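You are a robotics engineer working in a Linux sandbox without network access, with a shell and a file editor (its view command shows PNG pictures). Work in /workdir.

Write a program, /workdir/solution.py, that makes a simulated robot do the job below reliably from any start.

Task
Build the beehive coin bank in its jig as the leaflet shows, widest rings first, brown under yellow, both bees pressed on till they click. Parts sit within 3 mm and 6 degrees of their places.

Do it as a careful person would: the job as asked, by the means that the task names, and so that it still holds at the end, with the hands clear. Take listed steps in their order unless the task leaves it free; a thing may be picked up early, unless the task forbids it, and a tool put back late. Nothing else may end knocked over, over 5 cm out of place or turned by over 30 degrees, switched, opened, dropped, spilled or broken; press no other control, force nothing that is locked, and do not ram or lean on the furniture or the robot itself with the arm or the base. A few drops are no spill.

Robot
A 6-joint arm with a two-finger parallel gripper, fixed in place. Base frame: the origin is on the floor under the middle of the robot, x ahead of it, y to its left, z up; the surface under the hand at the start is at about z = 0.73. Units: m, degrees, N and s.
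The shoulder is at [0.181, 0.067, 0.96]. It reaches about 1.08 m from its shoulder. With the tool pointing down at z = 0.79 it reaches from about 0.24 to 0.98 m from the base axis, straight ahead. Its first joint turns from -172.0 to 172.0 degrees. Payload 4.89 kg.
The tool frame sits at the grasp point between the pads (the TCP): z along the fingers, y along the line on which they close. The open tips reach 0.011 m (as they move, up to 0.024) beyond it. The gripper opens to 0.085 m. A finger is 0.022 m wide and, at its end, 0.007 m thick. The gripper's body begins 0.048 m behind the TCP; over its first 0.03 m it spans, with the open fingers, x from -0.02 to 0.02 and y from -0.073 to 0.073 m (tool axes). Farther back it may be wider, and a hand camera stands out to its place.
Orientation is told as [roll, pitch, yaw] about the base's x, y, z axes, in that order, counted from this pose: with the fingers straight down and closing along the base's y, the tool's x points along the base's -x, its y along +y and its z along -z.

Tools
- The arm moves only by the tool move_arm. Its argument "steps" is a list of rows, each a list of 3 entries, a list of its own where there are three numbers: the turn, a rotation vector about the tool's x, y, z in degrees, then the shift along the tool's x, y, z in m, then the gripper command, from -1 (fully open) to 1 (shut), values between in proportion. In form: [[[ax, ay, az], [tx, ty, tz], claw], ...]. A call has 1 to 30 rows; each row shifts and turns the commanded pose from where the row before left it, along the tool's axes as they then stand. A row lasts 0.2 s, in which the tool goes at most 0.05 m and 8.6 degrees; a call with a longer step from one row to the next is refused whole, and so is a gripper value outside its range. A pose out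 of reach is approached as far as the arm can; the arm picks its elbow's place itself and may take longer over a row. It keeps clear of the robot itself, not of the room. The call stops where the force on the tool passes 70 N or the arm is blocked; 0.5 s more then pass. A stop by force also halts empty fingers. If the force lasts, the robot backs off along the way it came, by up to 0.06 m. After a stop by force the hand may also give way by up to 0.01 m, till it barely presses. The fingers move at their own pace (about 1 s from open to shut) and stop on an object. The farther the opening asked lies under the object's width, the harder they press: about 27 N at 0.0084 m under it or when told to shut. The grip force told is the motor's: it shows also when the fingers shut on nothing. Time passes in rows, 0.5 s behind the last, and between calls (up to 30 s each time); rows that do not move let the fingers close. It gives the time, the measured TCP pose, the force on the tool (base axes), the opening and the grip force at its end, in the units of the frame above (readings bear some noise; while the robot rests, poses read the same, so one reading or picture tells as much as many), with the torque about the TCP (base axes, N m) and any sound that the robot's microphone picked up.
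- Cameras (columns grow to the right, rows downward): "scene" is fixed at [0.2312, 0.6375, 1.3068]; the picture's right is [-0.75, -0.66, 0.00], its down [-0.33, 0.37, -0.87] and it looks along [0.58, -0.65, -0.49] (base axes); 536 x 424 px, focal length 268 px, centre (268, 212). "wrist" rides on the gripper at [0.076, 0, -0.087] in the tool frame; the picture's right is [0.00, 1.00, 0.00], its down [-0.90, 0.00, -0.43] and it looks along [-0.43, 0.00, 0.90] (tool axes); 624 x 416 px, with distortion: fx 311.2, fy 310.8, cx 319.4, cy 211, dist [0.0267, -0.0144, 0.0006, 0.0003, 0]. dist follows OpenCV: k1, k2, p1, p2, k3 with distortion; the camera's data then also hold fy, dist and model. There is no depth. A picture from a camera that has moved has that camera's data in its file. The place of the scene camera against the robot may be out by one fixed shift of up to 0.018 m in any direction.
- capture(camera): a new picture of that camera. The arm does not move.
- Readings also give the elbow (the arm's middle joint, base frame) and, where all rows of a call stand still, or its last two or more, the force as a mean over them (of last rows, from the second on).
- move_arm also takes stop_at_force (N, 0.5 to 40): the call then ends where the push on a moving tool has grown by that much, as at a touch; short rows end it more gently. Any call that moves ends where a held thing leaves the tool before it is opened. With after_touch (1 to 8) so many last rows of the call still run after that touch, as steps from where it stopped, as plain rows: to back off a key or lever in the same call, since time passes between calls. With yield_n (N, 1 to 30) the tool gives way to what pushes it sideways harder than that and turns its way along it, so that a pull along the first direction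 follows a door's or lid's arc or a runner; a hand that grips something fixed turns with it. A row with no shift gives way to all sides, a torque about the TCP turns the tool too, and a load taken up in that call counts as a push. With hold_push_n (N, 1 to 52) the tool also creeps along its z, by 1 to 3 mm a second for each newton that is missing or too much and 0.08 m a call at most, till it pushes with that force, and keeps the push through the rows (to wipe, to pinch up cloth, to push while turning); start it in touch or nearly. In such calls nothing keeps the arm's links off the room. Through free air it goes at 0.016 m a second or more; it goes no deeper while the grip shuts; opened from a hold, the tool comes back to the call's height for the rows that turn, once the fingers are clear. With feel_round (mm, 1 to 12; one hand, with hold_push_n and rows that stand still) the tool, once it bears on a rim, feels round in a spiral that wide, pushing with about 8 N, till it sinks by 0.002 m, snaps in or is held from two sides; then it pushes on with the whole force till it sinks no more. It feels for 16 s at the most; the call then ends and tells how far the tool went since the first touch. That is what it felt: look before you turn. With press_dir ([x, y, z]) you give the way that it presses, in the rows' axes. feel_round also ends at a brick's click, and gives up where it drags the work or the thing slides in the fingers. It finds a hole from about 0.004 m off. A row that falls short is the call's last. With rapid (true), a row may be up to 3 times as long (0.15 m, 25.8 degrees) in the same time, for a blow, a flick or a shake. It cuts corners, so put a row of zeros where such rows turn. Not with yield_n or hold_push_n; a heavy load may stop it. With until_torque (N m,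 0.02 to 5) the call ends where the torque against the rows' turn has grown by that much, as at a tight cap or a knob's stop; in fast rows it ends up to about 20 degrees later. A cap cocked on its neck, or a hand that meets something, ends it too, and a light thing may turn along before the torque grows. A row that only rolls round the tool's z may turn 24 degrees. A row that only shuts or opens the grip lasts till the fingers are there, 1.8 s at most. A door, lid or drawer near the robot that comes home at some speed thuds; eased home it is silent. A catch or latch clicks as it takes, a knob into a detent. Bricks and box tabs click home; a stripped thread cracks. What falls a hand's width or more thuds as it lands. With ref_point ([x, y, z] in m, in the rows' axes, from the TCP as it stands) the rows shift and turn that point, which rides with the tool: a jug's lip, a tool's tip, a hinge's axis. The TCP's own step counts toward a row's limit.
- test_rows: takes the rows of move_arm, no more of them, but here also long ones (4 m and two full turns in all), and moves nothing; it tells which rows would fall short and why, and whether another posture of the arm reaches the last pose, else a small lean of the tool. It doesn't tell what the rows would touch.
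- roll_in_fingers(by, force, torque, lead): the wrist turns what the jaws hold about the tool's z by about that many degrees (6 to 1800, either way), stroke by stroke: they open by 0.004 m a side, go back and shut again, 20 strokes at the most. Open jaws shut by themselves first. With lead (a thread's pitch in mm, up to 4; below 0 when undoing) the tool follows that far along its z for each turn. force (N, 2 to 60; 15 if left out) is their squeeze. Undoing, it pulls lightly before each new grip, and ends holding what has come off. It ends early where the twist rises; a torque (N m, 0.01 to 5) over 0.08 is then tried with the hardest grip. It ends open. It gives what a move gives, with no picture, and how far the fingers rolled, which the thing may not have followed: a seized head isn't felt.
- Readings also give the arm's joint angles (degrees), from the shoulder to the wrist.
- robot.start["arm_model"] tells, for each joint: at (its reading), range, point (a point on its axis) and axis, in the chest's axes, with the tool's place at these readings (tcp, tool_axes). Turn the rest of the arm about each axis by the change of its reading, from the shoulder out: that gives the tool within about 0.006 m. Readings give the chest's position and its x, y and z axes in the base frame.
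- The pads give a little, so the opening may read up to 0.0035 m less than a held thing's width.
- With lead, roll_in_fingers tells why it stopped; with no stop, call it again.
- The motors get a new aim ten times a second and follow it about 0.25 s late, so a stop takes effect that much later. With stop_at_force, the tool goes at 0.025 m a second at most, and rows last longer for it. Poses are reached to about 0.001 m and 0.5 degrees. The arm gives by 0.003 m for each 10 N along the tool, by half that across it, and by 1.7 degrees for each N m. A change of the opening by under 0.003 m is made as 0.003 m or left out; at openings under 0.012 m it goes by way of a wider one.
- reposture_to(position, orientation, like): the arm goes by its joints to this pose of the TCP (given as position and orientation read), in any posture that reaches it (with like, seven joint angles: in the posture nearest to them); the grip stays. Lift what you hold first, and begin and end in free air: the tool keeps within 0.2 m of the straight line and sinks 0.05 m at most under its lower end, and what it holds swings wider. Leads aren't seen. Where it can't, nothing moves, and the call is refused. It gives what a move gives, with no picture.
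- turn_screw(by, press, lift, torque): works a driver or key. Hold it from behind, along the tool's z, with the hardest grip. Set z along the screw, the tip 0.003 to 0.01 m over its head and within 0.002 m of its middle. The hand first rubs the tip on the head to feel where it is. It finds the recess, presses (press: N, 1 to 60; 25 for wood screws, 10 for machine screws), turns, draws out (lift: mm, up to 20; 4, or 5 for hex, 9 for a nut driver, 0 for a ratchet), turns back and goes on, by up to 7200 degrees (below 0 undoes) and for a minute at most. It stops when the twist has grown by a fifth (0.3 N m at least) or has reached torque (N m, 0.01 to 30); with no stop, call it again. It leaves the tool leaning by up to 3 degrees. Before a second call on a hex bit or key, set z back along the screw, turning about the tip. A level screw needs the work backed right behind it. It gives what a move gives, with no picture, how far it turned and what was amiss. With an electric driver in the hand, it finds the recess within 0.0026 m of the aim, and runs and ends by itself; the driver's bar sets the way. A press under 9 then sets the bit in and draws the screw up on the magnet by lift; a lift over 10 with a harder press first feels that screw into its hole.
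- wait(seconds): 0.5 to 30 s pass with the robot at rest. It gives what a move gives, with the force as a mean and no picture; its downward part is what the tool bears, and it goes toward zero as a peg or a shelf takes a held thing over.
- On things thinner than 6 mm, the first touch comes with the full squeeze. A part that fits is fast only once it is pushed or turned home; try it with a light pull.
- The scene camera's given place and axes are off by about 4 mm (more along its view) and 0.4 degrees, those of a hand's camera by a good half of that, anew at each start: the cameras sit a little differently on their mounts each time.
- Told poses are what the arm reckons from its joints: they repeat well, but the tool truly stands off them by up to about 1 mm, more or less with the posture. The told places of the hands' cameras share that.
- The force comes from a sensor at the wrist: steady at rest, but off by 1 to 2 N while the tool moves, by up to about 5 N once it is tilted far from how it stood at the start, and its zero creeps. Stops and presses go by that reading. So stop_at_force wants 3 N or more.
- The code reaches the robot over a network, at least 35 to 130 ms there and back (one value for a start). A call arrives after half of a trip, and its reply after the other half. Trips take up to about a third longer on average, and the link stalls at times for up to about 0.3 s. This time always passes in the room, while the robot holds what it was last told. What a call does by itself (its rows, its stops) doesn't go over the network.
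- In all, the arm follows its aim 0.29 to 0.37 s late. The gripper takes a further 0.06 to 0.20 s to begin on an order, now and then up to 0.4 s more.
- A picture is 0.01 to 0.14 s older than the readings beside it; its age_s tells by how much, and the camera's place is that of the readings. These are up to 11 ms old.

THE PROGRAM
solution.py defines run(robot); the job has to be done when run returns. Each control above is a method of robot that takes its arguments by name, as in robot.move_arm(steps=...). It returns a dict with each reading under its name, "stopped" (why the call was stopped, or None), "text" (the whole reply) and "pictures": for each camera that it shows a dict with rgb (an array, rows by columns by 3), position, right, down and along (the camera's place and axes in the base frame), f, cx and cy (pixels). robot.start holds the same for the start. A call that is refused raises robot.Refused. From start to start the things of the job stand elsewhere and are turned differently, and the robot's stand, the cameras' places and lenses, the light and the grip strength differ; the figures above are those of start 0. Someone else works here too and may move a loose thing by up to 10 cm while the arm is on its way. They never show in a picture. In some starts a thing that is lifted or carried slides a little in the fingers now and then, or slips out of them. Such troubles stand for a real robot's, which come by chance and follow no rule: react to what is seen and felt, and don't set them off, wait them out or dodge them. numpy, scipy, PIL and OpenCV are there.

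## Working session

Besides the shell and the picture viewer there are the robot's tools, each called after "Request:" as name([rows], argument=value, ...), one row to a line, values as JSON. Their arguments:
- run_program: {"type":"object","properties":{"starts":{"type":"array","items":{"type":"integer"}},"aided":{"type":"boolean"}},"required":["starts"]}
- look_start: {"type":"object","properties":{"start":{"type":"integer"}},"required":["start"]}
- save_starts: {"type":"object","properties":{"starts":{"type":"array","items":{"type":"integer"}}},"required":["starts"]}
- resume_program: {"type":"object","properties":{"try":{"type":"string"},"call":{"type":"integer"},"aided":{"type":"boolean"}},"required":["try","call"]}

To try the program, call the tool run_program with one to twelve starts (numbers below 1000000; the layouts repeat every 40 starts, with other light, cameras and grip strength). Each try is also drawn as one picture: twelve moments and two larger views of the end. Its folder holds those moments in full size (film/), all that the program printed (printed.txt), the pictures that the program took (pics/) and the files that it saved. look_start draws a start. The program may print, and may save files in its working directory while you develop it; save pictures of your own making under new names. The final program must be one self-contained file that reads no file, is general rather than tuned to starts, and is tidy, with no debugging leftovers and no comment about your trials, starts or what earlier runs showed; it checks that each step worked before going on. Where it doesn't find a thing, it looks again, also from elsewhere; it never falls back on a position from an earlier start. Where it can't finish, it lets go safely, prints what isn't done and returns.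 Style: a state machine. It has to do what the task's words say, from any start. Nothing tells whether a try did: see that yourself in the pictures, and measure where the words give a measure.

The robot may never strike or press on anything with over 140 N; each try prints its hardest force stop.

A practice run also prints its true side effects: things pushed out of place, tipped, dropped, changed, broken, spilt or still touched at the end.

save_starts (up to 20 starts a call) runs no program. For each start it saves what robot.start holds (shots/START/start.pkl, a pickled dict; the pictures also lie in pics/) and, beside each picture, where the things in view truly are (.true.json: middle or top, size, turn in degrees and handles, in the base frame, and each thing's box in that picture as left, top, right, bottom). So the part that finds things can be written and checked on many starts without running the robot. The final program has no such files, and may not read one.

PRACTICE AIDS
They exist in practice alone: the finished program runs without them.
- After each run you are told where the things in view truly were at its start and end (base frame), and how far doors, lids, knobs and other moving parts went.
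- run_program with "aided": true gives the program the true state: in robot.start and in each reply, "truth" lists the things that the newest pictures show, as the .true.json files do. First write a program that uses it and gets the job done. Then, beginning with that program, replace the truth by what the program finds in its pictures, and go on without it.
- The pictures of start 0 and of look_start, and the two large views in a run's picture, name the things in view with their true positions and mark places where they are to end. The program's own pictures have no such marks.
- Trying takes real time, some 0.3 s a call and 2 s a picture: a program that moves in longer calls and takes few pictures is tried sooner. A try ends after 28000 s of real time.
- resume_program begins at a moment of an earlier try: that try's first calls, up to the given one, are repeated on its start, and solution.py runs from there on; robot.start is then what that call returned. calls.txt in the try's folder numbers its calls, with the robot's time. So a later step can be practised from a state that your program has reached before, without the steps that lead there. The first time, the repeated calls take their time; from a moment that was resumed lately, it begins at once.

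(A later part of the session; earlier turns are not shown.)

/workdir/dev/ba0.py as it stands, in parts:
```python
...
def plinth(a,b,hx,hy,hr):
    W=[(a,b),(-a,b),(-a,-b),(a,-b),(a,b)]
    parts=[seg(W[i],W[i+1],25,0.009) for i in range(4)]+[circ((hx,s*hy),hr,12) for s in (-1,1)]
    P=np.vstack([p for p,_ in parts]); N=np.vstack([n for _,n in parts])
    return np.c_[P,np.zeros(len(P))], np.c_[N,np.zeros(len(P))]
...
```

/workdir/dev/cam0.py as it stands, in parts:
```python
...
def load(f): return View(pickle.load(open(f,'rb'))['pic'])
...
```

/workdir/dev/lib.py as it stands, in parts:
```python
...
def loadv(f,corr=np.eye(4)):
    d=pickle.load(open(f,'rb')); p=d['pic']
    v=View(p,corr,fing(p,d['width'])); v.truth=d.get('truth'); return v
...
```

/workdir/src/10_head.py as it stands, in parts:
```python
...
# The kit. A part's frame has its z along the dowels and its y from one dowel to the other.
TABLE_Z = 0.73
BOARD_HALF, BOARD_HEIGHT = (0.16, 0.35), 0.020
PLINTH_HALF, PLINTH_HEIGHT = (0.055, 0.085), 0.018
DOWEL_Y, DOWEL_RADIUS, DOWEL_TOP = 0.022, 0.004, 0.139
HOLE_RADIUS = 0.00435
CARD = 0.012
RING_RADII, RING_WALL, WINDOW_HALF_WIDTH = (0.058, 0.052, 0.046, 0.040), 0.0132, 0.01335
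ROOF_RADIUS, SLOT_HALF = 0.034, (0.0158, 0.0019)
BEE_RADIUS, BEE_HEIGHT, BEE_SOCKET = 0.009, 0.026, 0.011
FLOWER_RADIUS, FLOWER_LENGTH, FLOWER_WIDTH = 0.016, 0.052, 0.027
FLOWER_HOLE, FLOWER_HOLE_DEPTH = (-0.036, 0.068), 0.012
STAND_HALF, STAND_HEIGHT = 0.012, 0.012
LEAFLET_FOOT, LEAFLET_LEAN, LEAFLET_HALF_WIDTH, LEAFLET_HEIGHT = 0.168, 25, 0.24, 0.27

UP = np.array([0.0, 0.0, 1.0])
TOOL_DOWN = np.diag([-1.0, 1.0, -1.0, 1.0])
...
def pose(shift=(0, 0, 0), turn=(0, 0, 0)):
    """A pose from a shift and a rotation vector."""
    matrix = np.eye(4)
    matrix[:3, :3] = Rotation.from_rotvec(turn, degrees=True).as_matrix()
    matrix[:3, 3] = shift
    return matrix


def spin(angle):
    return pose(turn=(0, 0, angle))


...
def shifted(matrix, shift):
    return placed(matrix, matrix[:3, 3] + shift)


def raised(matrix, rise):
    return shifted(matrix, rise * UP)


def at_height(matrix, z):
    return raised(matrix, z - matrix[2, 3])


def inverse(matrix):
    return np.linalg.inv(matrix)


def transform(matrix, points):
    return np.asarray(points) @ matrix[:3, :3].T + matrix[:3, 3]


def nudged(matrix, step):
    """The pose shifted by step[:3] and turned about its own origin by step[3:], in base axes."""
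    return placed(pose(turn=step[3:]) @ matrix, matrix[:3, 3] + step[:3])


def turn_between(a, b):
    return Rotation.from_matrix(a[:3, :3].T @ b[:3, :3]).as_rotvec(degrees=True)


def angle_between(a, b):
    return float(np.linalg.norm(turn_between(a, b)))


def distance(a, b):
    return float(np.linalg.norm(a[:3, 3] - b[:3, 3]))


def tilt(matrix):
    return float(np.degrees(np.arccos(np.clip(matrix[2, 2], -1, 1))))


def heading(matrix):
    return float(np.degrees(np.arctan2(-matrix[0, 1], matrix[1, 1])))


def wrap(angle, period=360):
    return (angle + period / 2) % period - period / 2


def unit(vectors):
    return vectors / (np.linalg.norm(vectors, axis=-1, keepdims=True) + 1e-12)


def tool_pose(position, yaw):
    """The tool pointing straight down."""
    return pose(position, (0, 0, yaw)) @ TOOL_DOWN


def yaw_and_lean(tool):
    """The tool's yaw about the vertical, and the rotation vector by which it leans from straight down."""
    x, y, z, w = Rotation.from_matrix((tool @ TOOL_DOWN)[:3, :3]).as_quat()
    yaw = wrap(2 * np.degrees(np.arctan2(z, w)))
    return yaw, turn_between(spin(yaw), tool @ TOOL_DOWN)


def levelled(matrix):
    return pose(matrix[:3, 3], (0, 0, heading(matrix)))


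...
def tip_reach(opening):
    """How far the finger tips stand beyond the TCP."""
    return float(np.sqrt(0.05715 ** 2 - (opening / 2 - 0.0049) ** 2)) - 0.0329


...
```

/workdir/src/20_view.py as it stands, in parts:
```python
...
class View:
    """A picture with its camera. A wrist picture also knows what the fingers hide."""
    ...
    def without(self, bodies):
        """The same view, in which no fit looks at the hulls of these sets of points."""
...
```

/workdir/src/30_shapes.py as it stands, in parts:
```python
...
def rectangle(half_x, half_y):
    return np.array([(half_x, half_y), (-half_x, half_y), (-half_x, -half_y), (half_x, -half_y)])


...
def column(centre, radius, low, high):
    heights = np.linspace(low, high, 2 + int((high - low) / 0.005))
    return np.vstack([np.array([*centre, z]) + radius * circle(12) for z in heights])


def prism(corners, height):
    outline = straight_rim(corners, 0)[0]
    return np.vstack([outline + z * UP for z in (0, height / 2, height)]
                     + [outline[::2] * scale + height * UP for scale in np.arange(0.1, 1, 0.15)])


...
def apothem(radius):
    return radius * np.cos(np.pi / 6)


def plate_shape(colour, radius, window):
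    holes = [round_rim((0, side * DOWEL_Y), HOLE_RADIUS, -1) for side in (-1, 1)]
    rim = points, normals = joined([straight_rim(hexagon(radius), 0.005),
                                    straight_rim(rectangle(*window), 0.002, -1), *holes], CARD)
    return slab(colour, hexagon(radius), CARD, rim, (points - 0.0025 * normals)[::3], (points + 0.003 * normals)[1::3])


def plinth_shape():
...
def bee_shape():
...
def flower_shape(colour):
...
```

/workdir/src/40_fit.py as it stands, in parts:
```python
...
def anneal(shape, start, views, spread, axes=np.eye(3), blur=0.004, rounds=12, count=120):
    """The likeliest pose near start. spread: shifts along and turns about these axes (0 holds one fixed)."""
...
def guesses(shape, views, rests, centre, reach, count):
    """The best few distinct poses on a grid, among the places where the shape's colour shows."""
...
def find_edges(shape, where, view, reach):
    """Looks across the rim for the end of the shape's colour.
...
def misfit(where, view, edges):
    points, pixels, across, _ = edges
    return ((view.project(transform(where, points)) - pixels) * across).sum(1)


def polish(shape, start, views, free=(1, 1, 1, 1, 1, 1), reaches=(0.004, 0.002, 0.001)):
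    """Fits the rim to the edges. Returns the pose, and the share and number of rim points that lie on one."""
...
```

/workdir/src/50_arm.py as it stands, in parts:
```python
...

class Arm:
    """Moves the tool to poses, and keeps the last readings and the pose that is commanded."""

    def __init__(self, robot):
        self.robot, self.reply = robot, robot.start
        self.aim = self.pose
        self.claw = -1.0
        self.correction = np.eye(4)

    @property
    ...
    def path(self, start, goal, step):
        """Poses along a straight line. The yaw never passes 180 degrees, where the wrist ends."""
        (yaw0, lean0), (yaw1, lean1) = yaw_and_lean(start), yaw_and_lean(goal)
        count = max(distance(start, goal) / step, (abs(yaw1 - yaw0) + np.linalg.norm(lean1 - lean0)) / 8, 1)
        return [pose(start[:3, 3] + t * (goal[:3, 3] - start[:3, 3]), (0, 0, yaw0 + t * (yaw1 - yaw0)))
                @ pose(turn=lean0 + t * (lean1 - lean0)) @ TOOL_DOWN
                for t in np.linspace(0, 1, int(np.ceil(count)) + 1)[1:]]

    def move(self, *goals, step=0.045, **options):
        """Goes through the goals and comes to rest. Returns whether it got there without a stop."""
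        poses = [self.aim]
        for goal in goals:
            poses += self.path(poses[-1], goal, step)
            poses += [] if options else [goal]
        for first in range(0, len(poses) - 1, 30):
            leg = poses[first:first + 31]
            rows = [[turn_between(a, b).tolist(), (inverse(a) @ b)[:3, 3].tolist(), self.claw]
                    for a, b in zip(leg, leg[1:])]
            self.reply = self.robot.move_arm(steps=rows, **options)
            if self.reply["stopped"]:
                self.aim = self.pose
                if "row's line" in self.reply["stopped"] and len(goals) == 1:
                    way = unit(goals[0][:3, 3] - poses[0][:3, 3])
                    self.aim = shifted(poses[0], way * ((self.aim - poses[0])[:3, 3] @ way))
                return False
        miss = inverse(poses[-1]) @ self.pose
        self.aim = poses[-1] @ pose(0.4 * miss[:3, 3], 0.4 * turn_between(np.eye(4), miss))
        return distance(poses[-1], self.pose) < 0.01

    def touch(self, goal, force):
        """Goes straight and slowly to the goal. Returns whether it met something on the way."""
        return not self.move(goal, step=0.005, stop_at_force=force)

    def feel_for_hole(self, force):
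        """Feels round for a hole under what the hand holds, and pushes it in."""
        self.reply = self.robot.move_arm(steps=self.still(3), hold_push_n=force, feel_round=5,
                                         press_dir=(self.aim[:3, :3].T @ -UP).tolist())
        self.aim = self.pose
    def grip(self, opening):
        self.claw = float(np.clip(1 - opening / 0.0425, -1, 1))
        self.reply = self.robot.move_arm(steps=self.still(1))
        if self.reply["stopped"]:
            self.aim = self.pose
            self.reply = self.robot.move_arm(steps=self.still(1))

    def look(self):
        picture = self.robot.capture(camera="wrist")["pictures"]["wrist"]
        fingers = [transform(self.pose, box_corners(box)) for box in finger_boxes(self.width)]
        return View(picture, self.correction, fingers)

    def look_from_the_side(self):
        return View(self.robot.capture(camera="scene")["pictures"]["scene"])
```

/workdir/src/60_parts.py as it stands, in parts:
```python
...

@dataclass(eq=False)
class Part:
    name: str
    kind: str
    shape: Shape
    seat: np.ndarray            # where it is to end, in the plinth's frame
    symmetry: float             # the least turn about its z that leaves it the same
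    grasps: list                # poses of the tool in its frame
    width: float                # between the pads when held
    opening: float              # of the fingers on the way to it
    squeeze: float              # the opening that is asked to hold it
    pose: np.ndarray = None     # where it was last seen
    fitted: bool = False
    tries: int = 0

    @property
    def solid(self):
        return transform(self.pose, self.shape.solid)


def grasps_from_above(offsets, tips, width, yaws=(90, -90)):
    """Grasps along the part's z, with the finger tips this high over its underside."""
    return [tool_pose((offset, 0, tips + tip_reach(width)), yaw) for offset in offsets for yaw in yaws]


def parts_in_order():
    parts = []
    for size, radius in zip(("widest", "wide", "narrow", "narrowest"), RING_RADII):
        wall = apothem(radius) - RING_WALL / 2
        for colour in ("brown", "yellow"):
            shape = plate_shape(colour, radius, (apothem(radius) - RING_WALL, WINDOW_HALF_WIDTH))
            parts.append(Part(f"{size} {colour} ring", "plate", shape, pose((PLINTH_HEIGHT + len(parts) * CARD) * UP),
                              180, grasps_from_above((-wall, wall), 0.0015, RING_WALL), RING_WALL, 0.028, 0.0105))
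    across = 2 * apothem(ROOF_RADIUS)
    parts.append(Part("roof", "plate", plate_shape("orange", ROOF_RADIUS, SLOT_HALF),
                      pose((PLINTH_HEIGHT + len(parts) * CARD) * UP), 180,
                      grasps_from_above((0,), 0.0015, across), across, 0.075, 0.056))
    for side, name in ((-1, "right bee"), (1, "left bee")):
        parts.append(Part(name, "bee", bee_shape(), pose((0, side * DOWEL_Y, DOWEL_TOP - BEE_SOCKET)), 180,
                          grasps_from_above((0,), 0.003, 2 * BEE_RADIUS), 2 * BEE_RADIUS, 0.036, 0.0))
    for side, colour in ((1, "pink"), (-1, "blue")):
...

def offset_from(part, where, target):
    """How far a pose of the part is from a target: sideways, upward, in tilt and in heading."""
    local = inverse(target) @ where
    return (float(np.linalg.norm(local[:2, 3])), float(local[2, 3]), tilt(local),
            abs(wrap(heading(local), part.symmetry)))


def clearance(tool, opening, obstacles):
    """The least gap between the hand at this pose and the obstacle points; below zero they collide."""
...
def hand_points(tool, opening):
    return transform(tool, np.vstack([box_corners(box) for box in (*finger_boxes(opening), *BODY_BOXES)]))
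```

```bash
cd /workdir && cat > /tmp/u.py <<'E'
import sys; sys.path.insert(0,'/workdir/dev')
from lib import *
for s in (0,4):
    st=pickle.load(open(f'shots/{s}/start.pkl','rb')); print({k:v for k,v in st.items() if k not in ('pictures','text','arm_model')}); m=st['arm_model']
    print(json.dumps(m))
for s in range(40):
    st=pickle.load(open(f'shots/{s}/start.pkl','rb')); print(st['chest position'],st['arm_model']['joints'][0]['point'] if 'joints' in st['arm_model'] else '',end=' ')
print()
L=pickle.load(open('runs/008_start4/log.pkl','rb'))
for n,tag,kw,r in L:
    if 'position' in r and r['position'][0]>0.89: print(tag,r['position'],r['orientation'],r['joint angles'],[l for l in r['text'].split('\n') if ':' not in l or 'reach' in l or 'short' in l],r['stopped'] and r['stopped'][:50])
E
python3 /tmp/u.py | cut -c1-1500 | head -50
```

```text
{'stopped': None, 'clock': 0.0, 'position': [0.4542, -0.4356, 1.0266], 'orientation': [0.1, -0.1, 0.1], 'wrist_force': [0.0, 0.0, 0.0], 'torque': [0.0, 0.0, 0.0], 'gripper_width': 0.0853, 'finger_force': 0.0, 'joint angles': [-61.1, 12.9, 0.0, 92.8, 105.6, 89.9, -61.2], 'elbow': [0.1121, -0.079, 1.374], 'chest position': [-0.0, -0.0001, 0.96], 'chest axes': [[1.0, 0.0004, 0.0], [-0.0004, 1.0, 0.0], [0.0, 0.0, 1.0]]}
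{"at": [-61.11, 12.86, 0.0, 92.79, 105.62, 89.89, -61.17], "range": [[-170.0, 170.0], [-95.0, 112.0], [0.0, 0.0], [2.0, 164.0], [-66.0, 273.0], [-170.0, 170.0], [-175.0, 175.0]], "point": [[0.06, 0.0, 0.0], [0.1808, 0.0667, 0.0], [0.1808, 0.0667, 0.0], [0.1118, -0.0794, 0.4143], [0.2942, -0.4099, 0.3086], [0.4054, -0.3486, 0.3086], [0.4538, -0.436, 0.2086]], "axis": [[0.0, 0.0, 1.0], [0.8756, 0.4831, 0.0], [0.0, 0.0, 0.0], [0.8756, 0.4831, 0.0], [-0.8756, -0.4831, 0.0], [-0.4831, 0.8756, 0.0005], [0.0014, 0.0013, -1.0]], "slides": [false, false, false, false, false, false, false], "tcp": [0.454, -0.4358, 0.0665], "tool_axes": [[-1.0, -0.001, -0.0014], [-0.001, 1.0, 0.0013], [0.0014, 0.0013, -1.0]]}
{'stopped': None, 'clock': 0.0, 'position': [0.5394, 0.3526, 1.0047], 'orientation': [0.1, 0.0, 0.3], 'wrist_force': [0.0, 0.0, 0.0], 'torque': [0.0, 0.0, 0.0], 'gripper_width': 0.0852, 'finger_force': 0.1, 'joint angles': [23.3, 14.7, 0.0, 93.8, 108.5, 89.9, 23.0], 'elbow': [0.1559, 0.0491, 1.3709], 'chest position': [0.0, 0.0001, 0.9602], 'chest axes': [[1.0, 0.0004, 0.0], [-0.0004, 1.0, 0.0], [0.0, 0.0, 1.0]]}
{"at": [23.25, 14.71, 0.0, 93.79, 108.52, 89.87, 23.02], "range": [[-170.0, 170.0], [-95.0, 112.0], [0.0, 0.0], [2.0, 164.0], [-66.0, 273.0], [-170.0, 170.0], [-175.0, 175.0]], "point": [[0.06, 0.0, 0.0], [0.0055, 0.1268, 0.0], [0.0055, 0.1268, 0.0], [0.1564, 0.049, 0.4111], [0.4979, 0.1958, 0.2867], [0.4478, 0.3125, 0.2867], [0.5396, 0.3522, 0.1868]], "axis": [[0.0, 0.0, 1.0], [-0.3948, 0.9188, 0.0], [0.0, 0.0, 0.0], [-0.3948, 0.9188, 0.0], [0.3948, -0.9188, 0.0], [-0.9188, -0.3948, -0.0005], [-0.0004, 0.0023, -1.0]], "slides": [false, false, false, false, false, false, false], "tcp": [0.5396, 0.3525, 0.0447], "tool_axes": [[-1.0, -0.0041, 0.0004], [-0.0041, 1.0, 0.0023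], [-0.0004, 0.0023, -1.0]]}
[-0.0, -0.0001, 0.96]  [0.0001, -0.0001, 0.96]  [-0.0, 0.0002, 0.9599]  [-0.0001, 0.0001, 0.9599]  [0.0, 0.0001, 0.9602]  [0.0001, -0.0001, 0.9599]  [-0.0001, -0.0, 0.96]  [-0.0002, 0.0002, 0.9598]  [-0.0, -0.0, 0.96]  [0.0001, -0.0001, 0.96]  [0.0001, 0.0, 0.9598]  [0.0, -0.0001, 0.96]  [0.0001, -0.0002, 0.9602]  [0.0, -0.0001, 0.96]  [-0.0002, -0.0001, 0.96]  [0.0, 0.0001, 0.96]  [0.0001, -0.0, 0.9601]  [0.0, -0.0, 0.96]  [0.0001, 0.0, 0.96]  [-0.0001, 0.0001, 0.96]  [0.0001, -0.0001, 0.9601]  [-0.0, 0.0001, 0.9598]  [-0.0001, 0.0, 0.96]  [0.0, -0.0001, 0.9601]  [0.0, 0.0, 0.96]  [-0.0, 0.0, 0.96]  [-0.0002, -0.0, 0.96]  [-0.0, -0.0, 0.9599]  [0.0001, 0.0, 0.9601]  [0.0, -0.0001, 0.96]  [-0.0001, -0.0, 0.96]  [0.0001, 0.0, 0.96]  [-0.0, -0.0001, 0.9599]  [0.0001, -0.0001, 0.9599]  [0.0001, -0.0, 0.9602]  [-0.0, -0.0001, 0.9601]  [-0.0002, -0.0, 0.9601]  [-0.0, -0.0001, 0.9599]  [0.0001, -0.0001, 0.9601]  [-0.0002, -0.0001, 0.9599]  
wide brown ring [0.9093, 0.2208, 0.9482] [0.0, 0.0, 89.9] [5.8, 62.3, 0.0, 22.9, 85.3, 90.0, -84.1] [] None
wide brown ring [0.9091, 0.2211, 0.8335] [0.0, -0.1, 89.9] [5.8, 63.9, 0.0, 36.7, 100.6, 89.9, -84.1] [] None
wide brown ring [0.9096, 0.2212, 0.8038] [-0.1, -0.1, 89.9] [5.8, 65.3, 0.0, 38.3, 103.7, 89.9, -84.1] [] None
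wide brown ring [0.9093, 0.2212, 0.7742] [-0.1, -0.1, 89.9] [5.8, 66.9, 0.0, 39.6, 106.6, 89.9, -84.1] [] None
wide brown ring [0.9092, 0.2213, 0.7745] [-0.1, -0.1, 89.9] [5.8, 66.9, 0.0, 39.4, 106.4, 89.9, -84.1] [] None
wide brown ring [0.9093, 0.2215, 0.9283] [0.0, -0.1, 89.9] [5.8, 62.1, 0.0, 26.2, 88.3, 89.9, -84.1] [] None
wide yellow ring [0.9083, -0.1226, 0.9483] [0.0, -0.2, 89.9] [-17.2, 56.5, 0.0, 34.1, 90.6, 89.8, -107.2] [] None
wide yellow ring [0.9086, -0.1225, 0.8326] [0.0, -0.1, 89.9] [-17.2, 59.9, 0.0, 44.7, 104.6, 89.9, -107.1] [] None
wide yellow ring [0.9089, -0.1226, 0.803] [0.0, -0.1, 89.9] [-17.2, 61.4, 0.0, 46.1, 107.6, 89.9, -107.1] [] None
wide yellow ring [0.909, -0.1226, 0.774] [-0.1, -0.1, 89.9] [-17.2, 63.2, 0.0, 47.0, 110.3, 89.9, -107.1] [] None
wide yellow ring [0.9092, -0.1226, 0.7747] [-0.1, 0.0, 89.9] [-17.2, 63.2, 0.0, 47.0, 110.3, 89.9, -107.1] [] None
wide yellow ring [0.9089, -0.1226, 0.9282] [-0.1, -0.1, 89.9] [-17.2, 56.8, 0.0, 36.5, 93.3, 89.9, -107.1] [] None
pink card flower [0.9537, 0.0043, 0.952] [0.3, 0.0, -90.2] [-8.3, 72.2, 0.0, 2.5, 75.0, 90.0, 81.8] [] None
pink card flower [0.9546, 0.0043, 0.8738] [0.0, 0.0, -90.2] [-8.4, 67.5, 0.0, 23.5, 91.0, 90.0, 81.8] [] None
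pink card flower [0.9544, 0.0041, 0.8429] [-0.1, 0.0, -90.2] [-8.4, 68.0, 0.0, 27.0, 94.9, 90.0, 81.8] [] None
pink card flower [0.9544, 0.0041, 0.8127] [0.0, 0.0, -90.2] [-8.4, 69.0, 0.0, 29.5, 98.4, 90.0, 81.8] [] None
pink card flower [0.9544, 0.0041, 0.8132] [0.0, 0.0, -90.2] [-8.4, 69.0, 0.0, 29.5, 98.4, 90.0, 81.8] [] None
pink card flower [0.9545, 0.0041, 0.8132] [0.0, 0.0, -90.2] [-8.4, 68.9, 0.0, 29.5, 98.4, 90.0, 81.8] [] None
pink card flower [0.954, 0.0046, 0.9515] [0.2, 0.0, -90.2] [-8.3, 72.9, 0.0, 1.1, 74.2, 90.0, 81.8] [] None
pink card flower [0.9535, 0.0045, 0.9511] [0.1, 0.0, -90.2] [-8.3, 72.9, 0.0, 1.2, 74.1, 90.0, 81.8] [] None
pink card flower [0.9545, 0.0043, 0.8732] [0.0, 0.0, -90.2] [-8.3, 67.4, 0.0, 23.7, 91.1, 90.0, 81.8] [] None
pink card flower [0.953, 0.0048, 0.8428] [-0.1, 0.0, -90.2] [-8.3, 67.6, 0.0, 27.8, 95.4, 90.0, 81.8] [] None
pink card flower [0.9532, 0.0046, 0.8127] [0.0, 0.0, -90.2] [-8.3, 68.7, 0.0, 30.0, 98.7, 90.0, 81.8] [] None
pink card flower [0.9534, 0.0047, 0.8131] [0.0, 0.0, -90.2] [-8.3, 68.7, 0.0, 30.0, 98.7, 90.0, 81.8] [] None
pink card flower [0.9534, 0.0048, 0.8125] [0.0, 0.0, -90.2] [-8.3, 68.7, 0.0, 30.1, 98.8, 90.0, 81.8] [] None
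pink card flower [0.9536, 0.0043, 0.9523] [0.2, 0.0, -90.2] [-8.4, 72.4, 0.0, 2.0, 74.6, 90.0, 81.8] [] None
pink card flower [0.9532, 0.0041, 0.9516] [0.0, 0.0, -90.2] [-8.4, 72.4, 0.0, 2.0, 74.4, 90.0, 81.8] [] None
pink card flower [0.953, 0.004, 0.8728] [-0.1, 0.0, -90.2] [-8.4, 67.1, 0.0, 24.4, 91.4, 90.0, 81.8] [] None
pink card flower [0.9563, 0.004, 0.8424] [0.0, 0.0, -90.2] [-8.3, 68.6, 0.0, 25.9, 94.5, 90.0, 81.8] [] None
pink card flower [0.9562, 0.0041, 0.8124] [0.0, 0.0, -90.2] [-8.3, 69.5, 0.0, 28.5, 98.0, 90.0, 81.8] [] None
pink card flower [0.9563, 0.0041, 0.8128] [0.0, 0.0, -90.2] [-8.3, 69.4, 0.0, 28.5, 98.0, 90.0, 81.8] [] None
blue card flower [0.9552, 0.0047, 0.9489] [0.1, -0.3, -7.9] [-8.3, 72.7, 0.0, 1.9, 75.0, 89.9, -0.4] ['out of reach, approached as far as the arm can: row 12 (row 12: joint 3 at its end (1 is at the shoulder); short by 0.013 m and 8.0 degrees)'] None
blue card flower [0.9546, 0.0047, 0.9485] [-0.2, -0.2, 82.3] [-8.4, 72.4, 0.0, 2.6, 75.2, 89.8, -90.7] [] None
blue card flower [0.9546, 0.0047, 0.9485] [-0.2, -0.1, 82.3] [-8.4, 72.4, 0.0, 2.6, 75.2, 89.8, -90.6] [] None
blue card flower [0.9544, 0.0047, 0.9385] [-0.2, -0.2, 82.3] [-8.4, 69.6, 0.0, 9.9, 79.6, 89.8, -90.6] [] None
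blue card flower [0.958, 0.0542, 0.9368] [-0.7, -0.1, 82.2] [-5.1, 72.1, 0.0, 5.1, 77.9, 90.0, -87.3] ['out of reach, approached as far as the arm can: row 2 (row 2: joint 3 at its end (1 is at the shoulder); short by 0.011 m and 0.0 degrees)'] None
blue card flower [0.9586, 0.0536, 0.8596] [-0.8, -0.2, 82.2] [-5.2, 68.4, 0.0, 24.0, 93.2, 89.9, -87.4] [] None
blue card flower [0.9596, 0.0533, 0.8291] [-0.8, -0.2, 82.2] [-5.2, 69.4, 0.0, 26.5, 96.7, 89.9, -87.4] [] None
blue card flower [0.9598, 0.0542, 0.799] [-0.8, -0.2, 82.2] [-5.1, 70.5, 0.0, 28.6, 100.0, 89.9, -87.3] [] None
blue card flower [0.9598, 0.0542, 0.799] [-0.8, -0.2, 82.2] [-5.1, 70.5, 0.0, 28.6, 100.0, 89.9, -87.3] [] None
blue card flower [0.9598, 0.0543, 0.799] [-0.8, -0.2, 82.2] [-5.1, 70.5, 0.0, 28.6, 100.0, 89.9, -87.3] [] None
blue card flower [0.9585, 0.0539, 0.9382] [-1.0, -0.2, 82.2] [-5.2, 71.5, 0.0, 6.2, 78.7, 89.9, -87.4] [] None
blue card flower [0.9582, 0.0538, 0.9377] [-0.8, -0.2, 82.2] [-5.2, 71.6, 0.0, 6.1, 78.5, 89.9, -87.4] [] None
blue card flower [0.959, 0.0536, 0.8588] [-0.8, -0.2, 82.2] [-5.2, 68.6, 0.0, 23.8, 93.1, 89.9, -87.4] [] None
blue card flower [0.9591, 0.0537, 0.8279] [-0.8, -0.2, 82.2] [-5.2, 69.2, 0.0, 26.9, 96.9, 89.9, -87.4] [] None
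```

```bash
cd /workdir
python3 - <<'E'
p='/workdir/src/50_arm.py'; s=open(p).read()
s=s.replace('''class Arm:
''','''class Reach:
    """How far the arm stretches for a pose of the tool, from the arm's own model."""

    def __init__(self, start):
        model = start["arm_model"]
        points, axes = np.array(model["point"]), np.array(model["axis"])
        self.base = points[0] + start["chest position"]
        self.aside = (points[5] - points[0]) @ axes[1]
        self.length = sum(np.linalg.norm(np.cross(points[b] - points[a], axes[1])) for a, b in ((1, 3), (3, 4)))
        self.wrist = abs((points[6] - points[5]) @ axes[5])
        self.hand = float(np.linalg.norm(np.cross(model["tcp"] - points[5], axes[5])))

    def allows(self, tool):
        wrist = tool[:3, 3] - self.hand * tool[:3, 2] - self.base
        bearing = np.arctan2(wrist[1], wrist[0]) - np.arcsin(min(self.aside / np.linalg.norm(wrist[:2]), 1))
        normal = np.array([-np.sin(bearing), np.cos(bearing), 0])
        joint = wrist - self.aside * normal - self.wrist * unit(np.cross(tool[:3, 2], normal))
        return 0.25 < np.linalg.norm(joint) < self.length - 0.004

    def limit(self, tool, way):
        """The first pose in reach from this one along a direction."""
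        for _ in range(60):
            if self.allows(tool):
                break
            tool = shifted(tool, 0.004 * unit(way))
        return tool


class Arm:
''')
s=s.replace("        self.aim = self.pose\n        self.claw = -1.0","        self.reach = Reach(robot.start)\n        self.aim = self.pose\n        self.claw = -1.0")
old=s[s.index('    def move(self'):s.index('    def touch(')]
new='''    def move(self, *goals, step=0.045, **options):
        """Goes through the goals and comes to rest. Returns whether it got there without a stop."""
        poses = [self.aim]
        for goal in goals:
            if distance(poses[-1], goal) > 1e-4 or angle_between(poses[-1], goal) > 0.05:
                poses += self.path(poses[-1], goal, step) + ([] if options else [goal])
        for first in range(0, len(poses) - 1, 30):
            leg = poses[first:first + 31]
            rows = [[turn_between(a, b).tolist(), (inverse(a) @ b)[:3, 3].tolist(), self.claw]
                    for a, b in zip(leg, leg[1:])]
            self.reply = self.robot.move_arm(steps=rows, **options)
            if self.reply["stopped"] or "out of reach" in self.reply["text"]:
                self.aim = self.pose
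                if "row's line" in self.reply["text"] and len(goals) == 1:
                    way = unit((goals[0] - poses[0])[:3, 3])
                    self.aim = shifted(poses[0], way * ((self.pose - poses[0])[:3, 3] @ way))
                return False
        miss = inverse(poses[-1]) @ self.pose
        self.aim = poses[-1] @ pose(0.4 * miss[:3, 3], 0.4 * turn_between(np.eye(4), miss))
        return True

    def move_over(self, goal, z):
        """Goes up to the height z, across and down, drawn in where the arm is too short for that."""
        first, last = at_height(self.aim, max(z, self.aim[2, 3])), at_height(goal, max(z, goal[2, 3]))
        inward = [(self.reach.base - corner[:3, 3]) * [1, 1, 0] for corner in (first, last)]
        return self.move(self.reach.limit(first, -UP), self.reach.limit(first, inward[0]),
                         self.reach.limit(last, inward[1]), self.reach.limit(last, -UP), goal)

'''
s=s.replace(old,new); open(p,'w').write(s)
E
cat > src/70_bench.py <<'E'


# ---------------------------------------------------------------- what is known of the bench

def calibrate(shape, site, correction, views, height_known):
    """Fits the wrist camera's mount and the plinth's pose to the plinth's edges in several views.

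    Returns both, and the share of the rim that lies on an edge.
    """
    scale = np.array([0.001, 0.001, 0.001, 1, 1, 1])
    free = np.array([1, 1, 0 if height_known else 1, 0, 0, 1])
    told = np.r_[correction[:3, 3], turn_between(np.eye(4), correction)] / scale
    for reach in (0.012, 0.006, 0.003, 0.0015):
        views = [View(view.picture, correction, view.fingers) for view in views]
        edges = [find_edges(shape, site, view, reach) for view in views]

        def residuals(values):
            mount, where = nudged(np.eye(4), values[:6] * scale), nudged(site, values[6:] * scale * free)
            for view in views:
                view.camera = view.told @ mount
            priors = [values[:6] * [0.1, 0.1, 0.1, 1, 1, 1], 0.01 * values[6:]]
            return np.concatenate([misfit(where, view, e) for view, e in zip(views, edges)] + priors)

        fit = least_squares(residuals, np.r_[told, np.zeros(6)], loss="cauchy", f_scale=max(0.4, 250 * reach))
        told = fit.x[:6]
        correction, site = nudged(np.eye(4), told * scale), nudged(site, fit.x[6:] * scale * free)
    return correction, site, (abs(fit.fun[:-12]) < 0.9).sum() / max(sum(e[3] for e in edges), 1)


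class Bench:
    """Where the plinth (the site) and the parts are, and what stands in the hand's way."""

    def __init__(self):
        self.plinth = plinth_shape()
        self.parts = parts_in_order()
        self.site = None
        self.stands = []

    def seat(self, part):
        return self.site @ part.seat

    def floor(self, point):
        on_board = (abs(transform(inverse(self.site), point)[:2]) < BOARD_HALF).all()
        return self.site[2, 3] - (0 if on_board else BOARD_HEIGHT)

    def dowels(self):
        return [transform(self.site, column((0, side * DOWEL_Y), DOWEL_RADIUS, PLINTH_HEIGHT, DOWEL_TOP))
                for side in (-1, 1)]

    def hive(self):
        """The dowels and the parts that are fitted, as separate bodies."""
        return self.dowels() + [part.solid for part in self.parts if part.fitted]

    def leaflet(self):
        z, y = np.mgrid[-BOARD_HEIGHT:LEAFLET_HEIGHT:0.008, -LEAFLET_HALF_WIDTH:LEAFLET_HALF_WIDTH:0.008].reshape(2, -1)
        return transform(self.site, np.c_[LEAFLET_FOOT + z * np.tan(np.radians(LEAFLET_LEAN)), y, z])

    def obstacles(self, but=None):
        """Points on all that stands on the board."""
        jig = prism(rectangle(*np.add(PLINTH_HALF, JIG_WALL)), JIG_HEIGHT)
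        stand = prism(rectangle(STAND_HALF, STAND_HALF), STAND_HEIGHT)
        return np.vstack([transform(self.site, np.vstack([self.plinth.solid, jig])), *self.dowels(),
                          *[transform(where, stand) for where in self.stands],
                          *[part.solid for part in self.parts if part is not but and part.pose is not None]])

    def find_plinth(self, views):
        rest = pose((TABLE_Z + BOARD_HEIGHT) * UP)
        fits = [anneal(self.plinth, guess, views, (0.006, 0.006, 0, 0, 0, 6), blur=0.006)
                for guess in guesses(self.plinth, views, [rest], WORK_AREA_MIDDLE, WORK_AREA_HALF, 2)]
        where, score = max(fits, key=lambda fit: fit[1], default=(None, 0))
        if score > 0.45:
            self.site = where
        return score > 0.45

    def recognise(self, part, guess, views):
        """Fits the part from a guess. Returns its pose and how sure that is; from 1 up it counts as found."""
        shape = part.shape
        if part.kind != "plate":
            where, score = anneal(shape, guess, views, (0.002, 0.002, 0, 0, 0, 20), blur=0.002)
            return where, score / 0.55
        rough, _ = anneal(shape, guess, views, (0.004, 0.004, 0.004, 4, 4, 6))
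        where, share, hits = max((polish(shape, rough @ spin(turn), views) for turn in (0, 60, -60)),
                                 key=lambda fit: fit[2])
        floor = self.floor(where[:3, 3])
        if tilt(where) < 2.5 and abs(where[2, 3] - floor) < 0.003:
            where = polish(shape, at_height(levelled(where), floor), views, (1, 1, 0, 0, 0, 1), (0.002, 0.001))[0]
        return where, min(share / 0.72, hits / 40) * (where[2, 3] > floor - 0.006)

    def locate(self, part, views, centre, reach):
        """Looks for a loose part round the centre. Notes its pose and returns whether it was found."""
        views = [view.without(self.hive()) for view in views]
        twins = [other.pose for other in self.parts
                 if other is not part and other.kind == part.kind == "bee" and other.pose is not None]
        rests = [raised(part.shape.rests[0], self.site[2, 3])]
        fits = [self.recognise(part, guess, views) for guess in guesses(part.shape, views, rests, centre, reach, 5)]
        fits = [fit for fit in fits if all(distance(fit[0], twin) > BEE_RADIUS for twin in twins)]
        where, sureness = max(fits, key=lambda fit: fit[1], default=(None, 0))
        if sureness >= 1:
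            part.pose = where
        return sureness >= 1

    def room(self, tool, opening, obstacles):
        """The gap between the hand and the obstacles or the floor, as far as it matters."""
        over_floor = hand_points(tool, opening)[:, 2].min() - self.floor(tool[:3, 3])
        return min(clearance(tool, opening, obstacles), over_floor + 0.005, 0.006)
E
cat > src/80_build.py <<'E'


# ---------------------------------------------------------------- the state machine

class Build:
    """Each state is a method that does one step, checks it and returns the next state."""

    def __init__(self, robot):
        self.arm, self.bench = Arm(robot), Bench()
        self.views = []
        self.part = None        # the part that is being fitted
        self.held = None        # its pose in the tool's frame, while it is in the hand
        self.target = None      # the pose that it is being brought to
        self.misses = 0         # how often it has missed its seat since it was taken

    def run(self):
        state = self.find_plinth
        while state:
            state = state()

    # ------------------------------------------------------------ moves

    def travel(self, goal):
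        """Goes to the goal: straight if the empty hand has room on the way, else over all that is near."""
        arm, obstacles = self.arm, self.bench.obstacles(but=self.part if self.held is not None else None)
        path = [arm.aim] + arm.path(arm.aim, goal, 0.015)
        if self.held is None and min(clearance(tool, arm.width, obstacles) for tool in path) > 0.015:
            return arm.move(goal)
        load = np.zeros((0, 3)) if self.held is None else transform(self.held, self.part.shape.solid)
        hang = max(tool[2, 3] - np.vstack([hand_points(tool, arm.width), transform(tool, load)])[:, 2].min()
                   for tool in path)
        gaps = np.min([np.linalg.norm(obstacles[:, :2] - tool[:2, 3], axis=1) for tool in path], axis=0)
        top = obstacles[gaps < 0.13, 2].max(initial=self.bench.site[2, 3] + FLOWER_LENGTH)
        return arm.move_over(goal, top + hang + 0.018)

    def over_site(self, x, y, z, yaw):
        return self.bench.site @ tool_pose((x, y, z), yaw)

    def best_grasp(self):
        """The grasp that leaves the hand most room; the first listed where they are alike."""
        part, bench = self.part, self.bench
        obstacles = np.vstack([bench.obstacles(but=part), bench.leaflet()])
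        options = []
        for grasp in part.grasps:
            tool = part.pose @ grasp
            yaw = yaw_and_lean(tool)[0]
            if abs(yaw) < YAW_LIMIT and self.arm.reach.allows(tool) and self.arm.reach.allows(backed(tool, LOOK_BACK)):
                room = min(bench.room(backed(tool, back), part.opening, obstacles) for back in (0, 0.03, LOOK_BACK))
                options.append((room - 1e-5 * abs(yaw - 90) - 0.01 * (tool - part.pose)[0, 3], tool))
        return max(options, key=lambda option: option[0], default=(0, None))[1]

    def best_target(self):
        """Of the poses that count as the part's seat, the one that leaves the hand most room."""
        part, bench = self.part, self.bench
        obstacles, yaw_now = bench.obstacles(but=part), yaw_and_lean(self.arm.aim)[0]

        def merit(target):
            tool = target @ inverse(self.held)
            yaw = yaw_and_lean(tool)[0]
            room = min(clearance(tool, part.width, obstacles), 0.006)
            return room - 1e-5 * abs(yaw - yaw_now) - (abs(yaw) > YAW_LIMIT)

        return max((bench.seat(part) @ spin(turn) for turn in range(0, 360, part.symmetry)), key=merit)

    def above_target(self, rise):
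        """The tool's pose at which the held part is this far above its target."""
        return raised(self.target, rise) @ inverse(self.held)

    def let_go(self):
        self.arm.grip(self.part.release)
        self.part.pose = self.arm.pose @ self.held
        self.held = None

    # ------------------------------------------------------------ states

    def find_plinth(self):
        arm, bench = self.arm, self.bench
        if bench.find_plinth([arm.look_from_the_side()]):
            return self.calibrate
        for y in (0, 0.25, -0.25):
            arm.move(tool_pose((WORK_AREA_MIDDLE[0] - 0.1, y, TABLE_Z + 0.33), 0))
            if bench.find_plinth([arm.look()]):
                return self.calibrate
        return self.give_up("the plinth is nowhere to be seen")

    def calibrate(self):
        """Looks at the plinth from several sides, and feels its height."""
        arm, bench = self.arm, self.bench
        arm.move(tool_pose(bench.site[:3, 3] + (-0.05, 0, 0.29), 0))
        views = [arm.look()]
        if not bench.find_plinth(views):
            return self.give_up("the plinth is not where it seemed to be")
        bench.site = max((polish(bench.plinth, bench.site @ spin(turn), views, (1, 1, 0, 0, 0, 1), (0.012, 0.005, 0.002))
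                          for turn in (0, 180)), key=lambda fit: fit[2])[0]
        for yaw in (90, -90):
            arm.move(self.over_site(-0.03, 0, 0.29, yaw))
            views.append(arm.look())
        arm.grip(0)
        for yaw in (-90, 90):
            arm.move(self.over_site(-0.075, 0, 0.12, yaw))
            views.append(arm.look())
        arm.correction, bench.site, share = calibrate(bench.plinth, bench.site, arm.correction, views, False)
        if share < 0.6:
            return self.give_up("the pictures of the plinth do not agree")
        spot = self.over_site(0.010 - PLINTH_HALF[0], 0, PLINTH_HEIGHT + tip_reach(0), 90)
        arm.move(raised(spot, 0.08))
        arm.move(raised(spot, 0.012), step=0.01, stop_at_force=6)
        if not arm.touch(raised(spot, -0.010), 4):
            return self.give_up("the fingers did not feel the plinth")
        bench.site = raised(bench.site, arm.pose[2, 3] - spot[2, 3])
        arm.move(raised(spot, 0.14))
        arm.correction, bench.site, _ = calibrate(bench.plinth, bench.site, arm.correction, views, True)
        self.views = [View(view.picture, arm.correction, view.fingers) for view in views[:3]]
        return self.survey

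    def survey(self):
        bench = self.bench
        for part in bench.parts:
            if bench.locate(part, self.views, bench.site[:3, 3], BOARD_HALF) and part.kind == "flower":
                bench.stands.append(part.pose)
        return self.next_part

    def next_part(self):
        self.part = next((part for part in self.bench.parts if not part.fitted), None)
        return self.find if self.part else self.finish

    def find(self):
        """Looks at the part from just above its grasp, until it lies where the hand expects it."""
        arm, part = self.arm, self.part
        part.tries += 1
        if part.tries > MOST_TRIES:
            return self.give_up(f"the {part.name} could not be fitted")
        if part.pose is None:
            return self.search
        tool = self.best_grasp()
        if tool is None:
            return self.give_up(f"the {part.name} is out of reach")
        arm.grip(part.opening)
        self.travel(backed(tool, LOOK_BACK))
        expected = part.pose
        if not self.bench.locate(part, [arm.look()], expected[:3, 3], (0.12, 0.12)):
            return self.search
        aside, up, lean, turn = offset_from(part, part.pose, expected)
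        return self.grasp if max(aside, abs(up)) < 0.008 and lean < 10 and turn < 25 else self.find

    def search(self):
        """Looks over the whole bench from several places."""
        arm, bench, part = self.arm, self.bench, self.part
        arm.grip(0.085)
        for x, y, yaw in ((-0.05, 0, 0), (-0.03, 0.1, 90), (-0.03, -0.1, -90)):
            self.travel(self.over_site(x, y, 0.27, yaw))
            if bench.locate(part, [arm.look()], bench.site[:3, 3], np.add(BOARD_HALF, 0.12)):
                return self.find
        return self.give_up(f"the {part.name} is nowhere to be seen")

    def grasp(self):
        arm, part = self.arm, self.part
        tool = self.best_grasp()
        if tool is None:
            return self.find
        if angle_between(arm.aim, tool) > 30 or distance(arm.aim, tool) > LOOK_BACK + 0.02:
            return self.find
        arm.move(backed(tool, 0.032))
        if arm.touch(tool, 5) and distance(arm.pose, tool) > 0.004:
            arm.move(backed(tool, LOOK_BACK))
            return self.find
        arm.grip(part.squeeze)
        if abs(arm.width - part.width) > 0.0035 or arm.reply["finger_force"] < part.least_force:
            arm.grip(part.opening)
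            arm.move(backed(tool, LOOK_BACK))
            return self.find
        off = (inverse(arm.pose) @ tool)[:3, 3]
        self.held = shifted(inverse(tool) @ part.pose, off * [1, 0, 1])
        self.misses = 0
        return self.carry

    def carry(self):
        """Brings the part over its seat."""
        arm, part = self.arm, self.part
        self.target = self.best_target()
        if part.kind == "flower" and arm.touch(raised(arm.aim, STAND_HEIGHT + 0.004), 8):
            return self.recover
        if not self.travel(self.above_target(part.hover)):
            return self.recover
        return self.align

    def align(self):
        """Measures how the part lies in the hand."""
        arm, part = self.arm, self.part
        view, expected = arm.look(), arm.pose @ self.held
        if part.kind == "plate":
            rough, _ = anneal(part.shape, expected, [view], (0.002, 0.001, 0.004, 1, 4, 1), arm.pose[:3, :3], 0.002)
            where, share, hits = polish(part.shape, rough, [view])
            seen = share > 0.7 and hits > 30
        else:
            where, score = anneal(part.shape, expected, [view], (0, 0, 0.003, 0, 0, 0), arm.pose[:3, :3], 0.002)
            seen = score > 0.45
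        if not seen:
            return self.recover
        self.held = inverse(arm.pose) @ where
        return self.insert

    def insert(self):
        """Lowers the part on to its seat."""
        arm, part = self.arm, self.part
        arm.move(self.above_target(part.hover - 0.003))
        if arm.lost_hold:
            return self.recover
        arm.touch(self.above_target(-0.004), part.push)
        clicked = arm.clicked
        if arm.lost_hold:
            return self.recover
        rise = (arm.pose @ self.held)[2, 3] - self.target[2, 3]
        if rise > part.entry - 0.005 and not clicked:
            self.misses += 1
            arm.move(self.above_target(part.hover))
            return self.align if self.misses < 3 else self.recover
        self.let_go()
        return self.press if part.kind == "bee" and not clicked else self.verify

    def press(self):
        """Presses a bee that sits on its dowel with the shut fingers until it clicks."""
        arm, part = self.arm, self.part
        head = self.bench.seat(part) @ tool_pose((0, 0, BEE_HEIGHT + tip_reach(0)), 90)
        arm.move(raised(arm.aim, 0.04))
        arm.grip(0)
        self.travel(raised(head, 0.015))
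        arm.touch(raised(head, -0.02), 40)
        arm.move(raised(head, 0.015))
        return self.verify

    def verify(self):
        """Looks whether the part is on its seat."""
        arm, bench, part = self.arm, self.bench, self.part
        arm.move(raised(arm.aim, 0.008), step=0.004, stop_at_force=8)
        arm.move(at_height(arm.aim, max(arm.aim[2, 3] + 0.035, bench.site[2, 3] + DOWEL_TOP + 0.035)))
        view, seat = arm.look(), self.target
        if part.kind == "plate":
            where, share, hits = polish(part.shape, seat, [view.without(bench.dowels())])
            seen = share > 0.6 and hits > 25
        else:
            where, score = anneal(part.shape, seat, [view], (0.002, 0.002, 0, 0, 0, 10), blur=0.002)
            seen = score > 0.5
        aside, up, lean, _ = offset_from(part, where, seat)
        if seen and aside < 0.004 and abs(up) < 0.004 and lean < 4:
            part.pose, part.fitted = seat, True
            return self.next_part
        return self.search

    def recover(self):
        """The part has left the hand, or a move was stopped."""
        self.let_go()
        return self.verify if distance(self.part.pose, self.target) < self.part.hover + 0.01 else self.search

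    def finish(self):
        if self.bench.site is not None:
            self.arm.move(at_height(self.arm.aim, max(self.arm.aim[2, 3], self.bench.site[2, 3] + 0.2)))
            self.arm.move(self.over_site(-0.22, 0, 0.26, yaw_and_lean(self.arm.aim)[0]))
        missing = [part.name for part in self.bench.parts if not part.fitted]
        print("Not done: " + ", ".join(missing) if missing else "The beehive is built.")

    def give_up(self, reason):
        print(f"Giving up: {reason}.")
        return self.finish


def run(robot):
    Build(robot).run()
E
python3 - <<'E'
p='/workdir/src/10_head.py'; s=open(p).read()
s=s.replace("TABLE_Z = 0.73\n","TABLE_Z = 0.73\nWORK_AREA_MIDDLE, WORK_AREA_HALF = (0.7, 0.0), (0.4, 0.6)\n")
s=s.replace("DOWEL_Y, DOWEL_RADIUS","JIG_WALL, JIG_HEIGHT = 0.007, 0.010\nDOWEL_Y, DOWEL_RADIUS")
s=s.replace("UP = np.array","""LOOK_BACK = 0.06        # the hand looks at a part from this far behind its grasp
YAW_LIMIT = 128
MOST_TRIES = 14

UP = np.array""")
s=s.replace('''def at_height(''','''def backed(tool, length):
    return tool @ pose(-length * UP)


def at_height(''')
open(p,'w').write(s)
p='/workdir/src/60_parts.py'; s=open(p).read()
old=s[s.index('@dataclass(eq=False)'):s.index('def offset_from')]
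new='''@dataclass(eq=False)
class Part:
    name: str
    kind: str
    shape: Shape
    seat: np.ndarray            # where it is to end, in the plinth's frame
    entry: float                # how far above its seat it meets its dowel or hole
    grasps: list                # poses of the tool in its frame
    width: float                # between the pads when held
    opening: float              # of the fingers on the way to it
    squeeze: float              # the opening that is asked to hold it
    least_force: float = 5      # of the fingers when they hold it
    push: float = 6             # the force at which it is no longer lowered
    symmetry: int = 180         # the least turn about its z that leaves it the same
    pose: np.ndarray = None     # where it was last seen
    fitted: bool = False
    tries: int = 0

    @property
    def solid(self):
        return transform(self.pose, self.shape.solid)

    @property
    def hover(self):
        return self.entry + 0.012

    @property
    def release(self):
        return min(self.opening, self.width + 0.010)


def grasps_from_above(offsets, tips, width, yaws=(90, -90)):
    """Grasps along the part's z, with the finger tips this high over its underside."""
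    return [tool_pose((offset, 0, tips + tip_reach(width)), yaw) for offset in offsets for yaw in yaws]


def parts_in_order():
    parts = []

    def add_plate(name, shape, offsets, width, opening):
        z = PLINTH_HEIGHT + len(parts) * CARD
        parts.append(Part(name, "plate", shape, pose(z * UP), DOWEL_TOP - z,
                          grasps_from_above(offsets, 0.0015, width), width, opening, width - 0.0027))

    for size, radius in zip(("widest", "wide", "narrow", "narrowest"), RING_RADII):
        window, wall = (apothem(radius) - RING_WALL, WINDOW_HALF_WIDTH), apothem(radius) - RING_WALL / 2
        for colour in ("brown", "yellow"):
            add_plate(f"{size} {colour} ring", plate_shape(colour, radius, window), (-wall, wall), RING_WALL, 0.028)
    add_plate("roof", plate_shape("orange", ROOF_RADIUS, SLOT_HALF), (0,), 2 * apothem(ROOF_RADIUS), 0.075)
    for side, name in ((-1, "right bee"), (1, "left bee")):
        seat = pose((0, side * DOWEL_Y, DOWEL_TOP - BEE_SOCKET))
        parts.append(Part(name, "bee", bee_shape(), seat, BEE_SOCKET, grasps_from_above((0,), 0.003, 2 * BEE_RADIUS),
                          2 * BEE_RADIUS, 0.036, 0.0, push=20))
    for side, colour in ((1, "pink"), (-1, "blue")):
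        seat = pose((FLOWER_HOLE[0], side * FLOWER_HOLE[1], PLINTH_HEIGHT - FLOWER_HOLE_DEPTH))
        grasps = grasps_from_above((0,), FLOWER_LENGTH - CARD - 0.004, FLOWER_WIDTH, range(-150, 180, 60))
        parts.append(Part(f"{colour} flower", "flower", flower_shape(colour), seat, FLOWER_HOLE_DEPTH, grasps,
                          FLOWER_WIDTH, 0.044, 0.024, least_force=1, push=4, symmetry=60))
    return parts


'''
s=s.replace(old,new); open(p,'w').write(s)
E
cat > dev/hook.py <<'E'


# ---- dev hook
import pickle, time as _time, traceback
np.set_printoptions(precision=1, suppress=True, linewidth=170)
class Spy:
    def __init__(s, robot):
        s._r=robot; s.start=robot.start; s.Refused=robot.Refused; s.log=[]; s.tag=''; s.truth={}; s.build=None; s.before=None
    def __getattr__(s, name):
        f=getattr(s._r,name)
        def call(**kw):
            r=(s.before and s.before(s,name,kw)) or f(**kw)
            s.log.append((name,s.tag,kw,{k:v for k,v in r.items() if k!='pictures'}))
            if r.get('truth'): s.truth=r['truth']
            return r
        return call
TN={'roof':'slotted hive roof','right bee':'bee cap','left bee':'bee cap','pink flower':'pink card flower','blue flower':'blue card flower'}
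def vs_truth(spy,part,where):
    L=[t for t in spy.truth or [] if t['name']==TN.get(part.name,part.name)]
    if not L or where is None: return ''
    c=transform(where,part.shape.middle); t=min(L,key=lambda t:np.linalg.norm(c-t['centre']))
    return f"err {(c-t['centre'])*1000} yaw {wrap(heading(where)-t['yaw']-90,part.symmetry):.1f} tilt {tilt(where):.1f}/{t['tilt']}"
INJECT=None
def run(robot):
    spy=Spy(robot); b=Build(spy); spy.build=b; spy.before=INJECT
    out=open('trace.txt','w'); state=b.find_plinth; seq=[]; states=[]
    try:
        while state:
            name=state.__name__; spy.tag=name+':'+(b.part.name if b.part else ''); t0=_time.process_time(); n0=len(spy.log)
            states.append((name,len(spy.log),pickle.dumps(dict(site=b.bench.site,corr=b.arm.correction,stands=b.bench.stands,held=b.held,part=b.part and b.part.name,parts=[(p.pose,p.fitted) for p in b.bench.parts]))))
            state=state(); r=b.arm.reply; info=''
            if name=='calibrate': info=f"site {b.bench.site[:3,3]*1000} {heading(b.bench.site):.2f} mount {b.arm.correction[:3,3]*1000} {turn_between(np.eye(4),b.arm.correction)*10}"
            elif name=='survey': info=' '.join('-' if p.pose is None else '+' for p in b.bench.parts)
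            elif name in('find','search') and b.part: info=vs_truth(spy,b.part,b.part.pose)
            elif b.held is not None: info=f"held {b.held[:3,3]*1000} "+(vs_truth(spy,b.part,b.arm.pose@b.held) if name=='align' else '')
            print(f"{len(spy.log):4d} {r['clock']:6.1f} cpu{_time.process_time()-t0:4.1f} {spy.tag:32s} w{r['gripper_width']*1000:.1f} f{r['finger_force']} {info}",[x[3].get('heard') for x in spy.log[n0:] if x[3].get('heard')] or '',file=out,flush=True)
            seq.append(name)
            if name=='next_part':
                if seq[1:]!=['grasp','carry','align','insert','verify','next_part'] and 'survey' not in seq: print(spy.tag[10:],' '.join(seq))
                seq=[]
        print('last:',' '.join(seq),'clock',b.arm.reply['clock'])
    except Exception: print(traceback.format_exc()[-900:])
    pickle.dump(spy.log,open('log.pkl','wb')); pickle.dump(states,open('states.pkl','wb'))
E
cat > dev/make.py <<'E'
import glob,sys
s=''.join(open(f).read() for f in sorted(glob.glob('/workdir/src/*.py')))
for h in sys.argv[1:]: s+=open('/workdir/dev/'+h+'.py').read()
compile(s,'s','exec'); open('/workdir/solution.py','w').write(s); print(len(s.split('\n')),'lines')
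E
cat > /tmp/t.py <<'E'
import sys; sys.path.insert(0,'/workdir/dev')
from lib import *
R=Reach(_st); print(R.__dict__,[R.allows(tool_pose((.9537,.004,z),0)) for z in (.92,.93,.94,.95,.96)])
vs=[loadv(f'runs/005_start14/v{i:02d}.pkl') for i in range(9)]
for v in vs: print(v.eye,end=' ')
b=Bench(); t0=time.time(); print(b.find_plinth(vs[:1]),b.site[:3,3]*1000,time.time()-t0)
print([polish(b.plinth,b.site@spin(t),vs[:1],(1,1,0,0,0,1),(.012,.005,.002))[1:] for t in (0,180)])
c,site,share=calibrate(b.plinth,b.site,np.eye(4),vs,False); print(c[:3,3]*1000,turn_between(np.eye(4),c),site[:3,3]*1000,heading(site),share,time.time()-t0)
c,site,share=calibrate(b.plinth,at_height(site,.75),c,vs,True); print(c[:3,3]*1000,turn_between(np.eye(4),c),site[:3,3]*1000,heading(site),share,time.time()-t0)
b.site=site; vs=[View(v.picture,c,v.fingers) for v in vs[:3]]
for p in b.parts:
    t0=time.time(); print(p.name,b.locate(p,vs,site[:3,3],BOARD_HALF),None if p.pose is None else ((p.pose-site)[:3,3]*1000,heading(p.pose)),round(time.time()-t0,1))
E
python3 /tmp/t.py
```

```text
Traceback (most recent call last):
  File "/tmp/t.py", line 3, in <module>
    R=Reach(_st); print(R.__dict__,[R.allows(tool_pose((.9537,.004,z),0)) for z in (.92,.93,.94,.95,.96)])
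            ^^^
NameError: name '_st' is not defined
```

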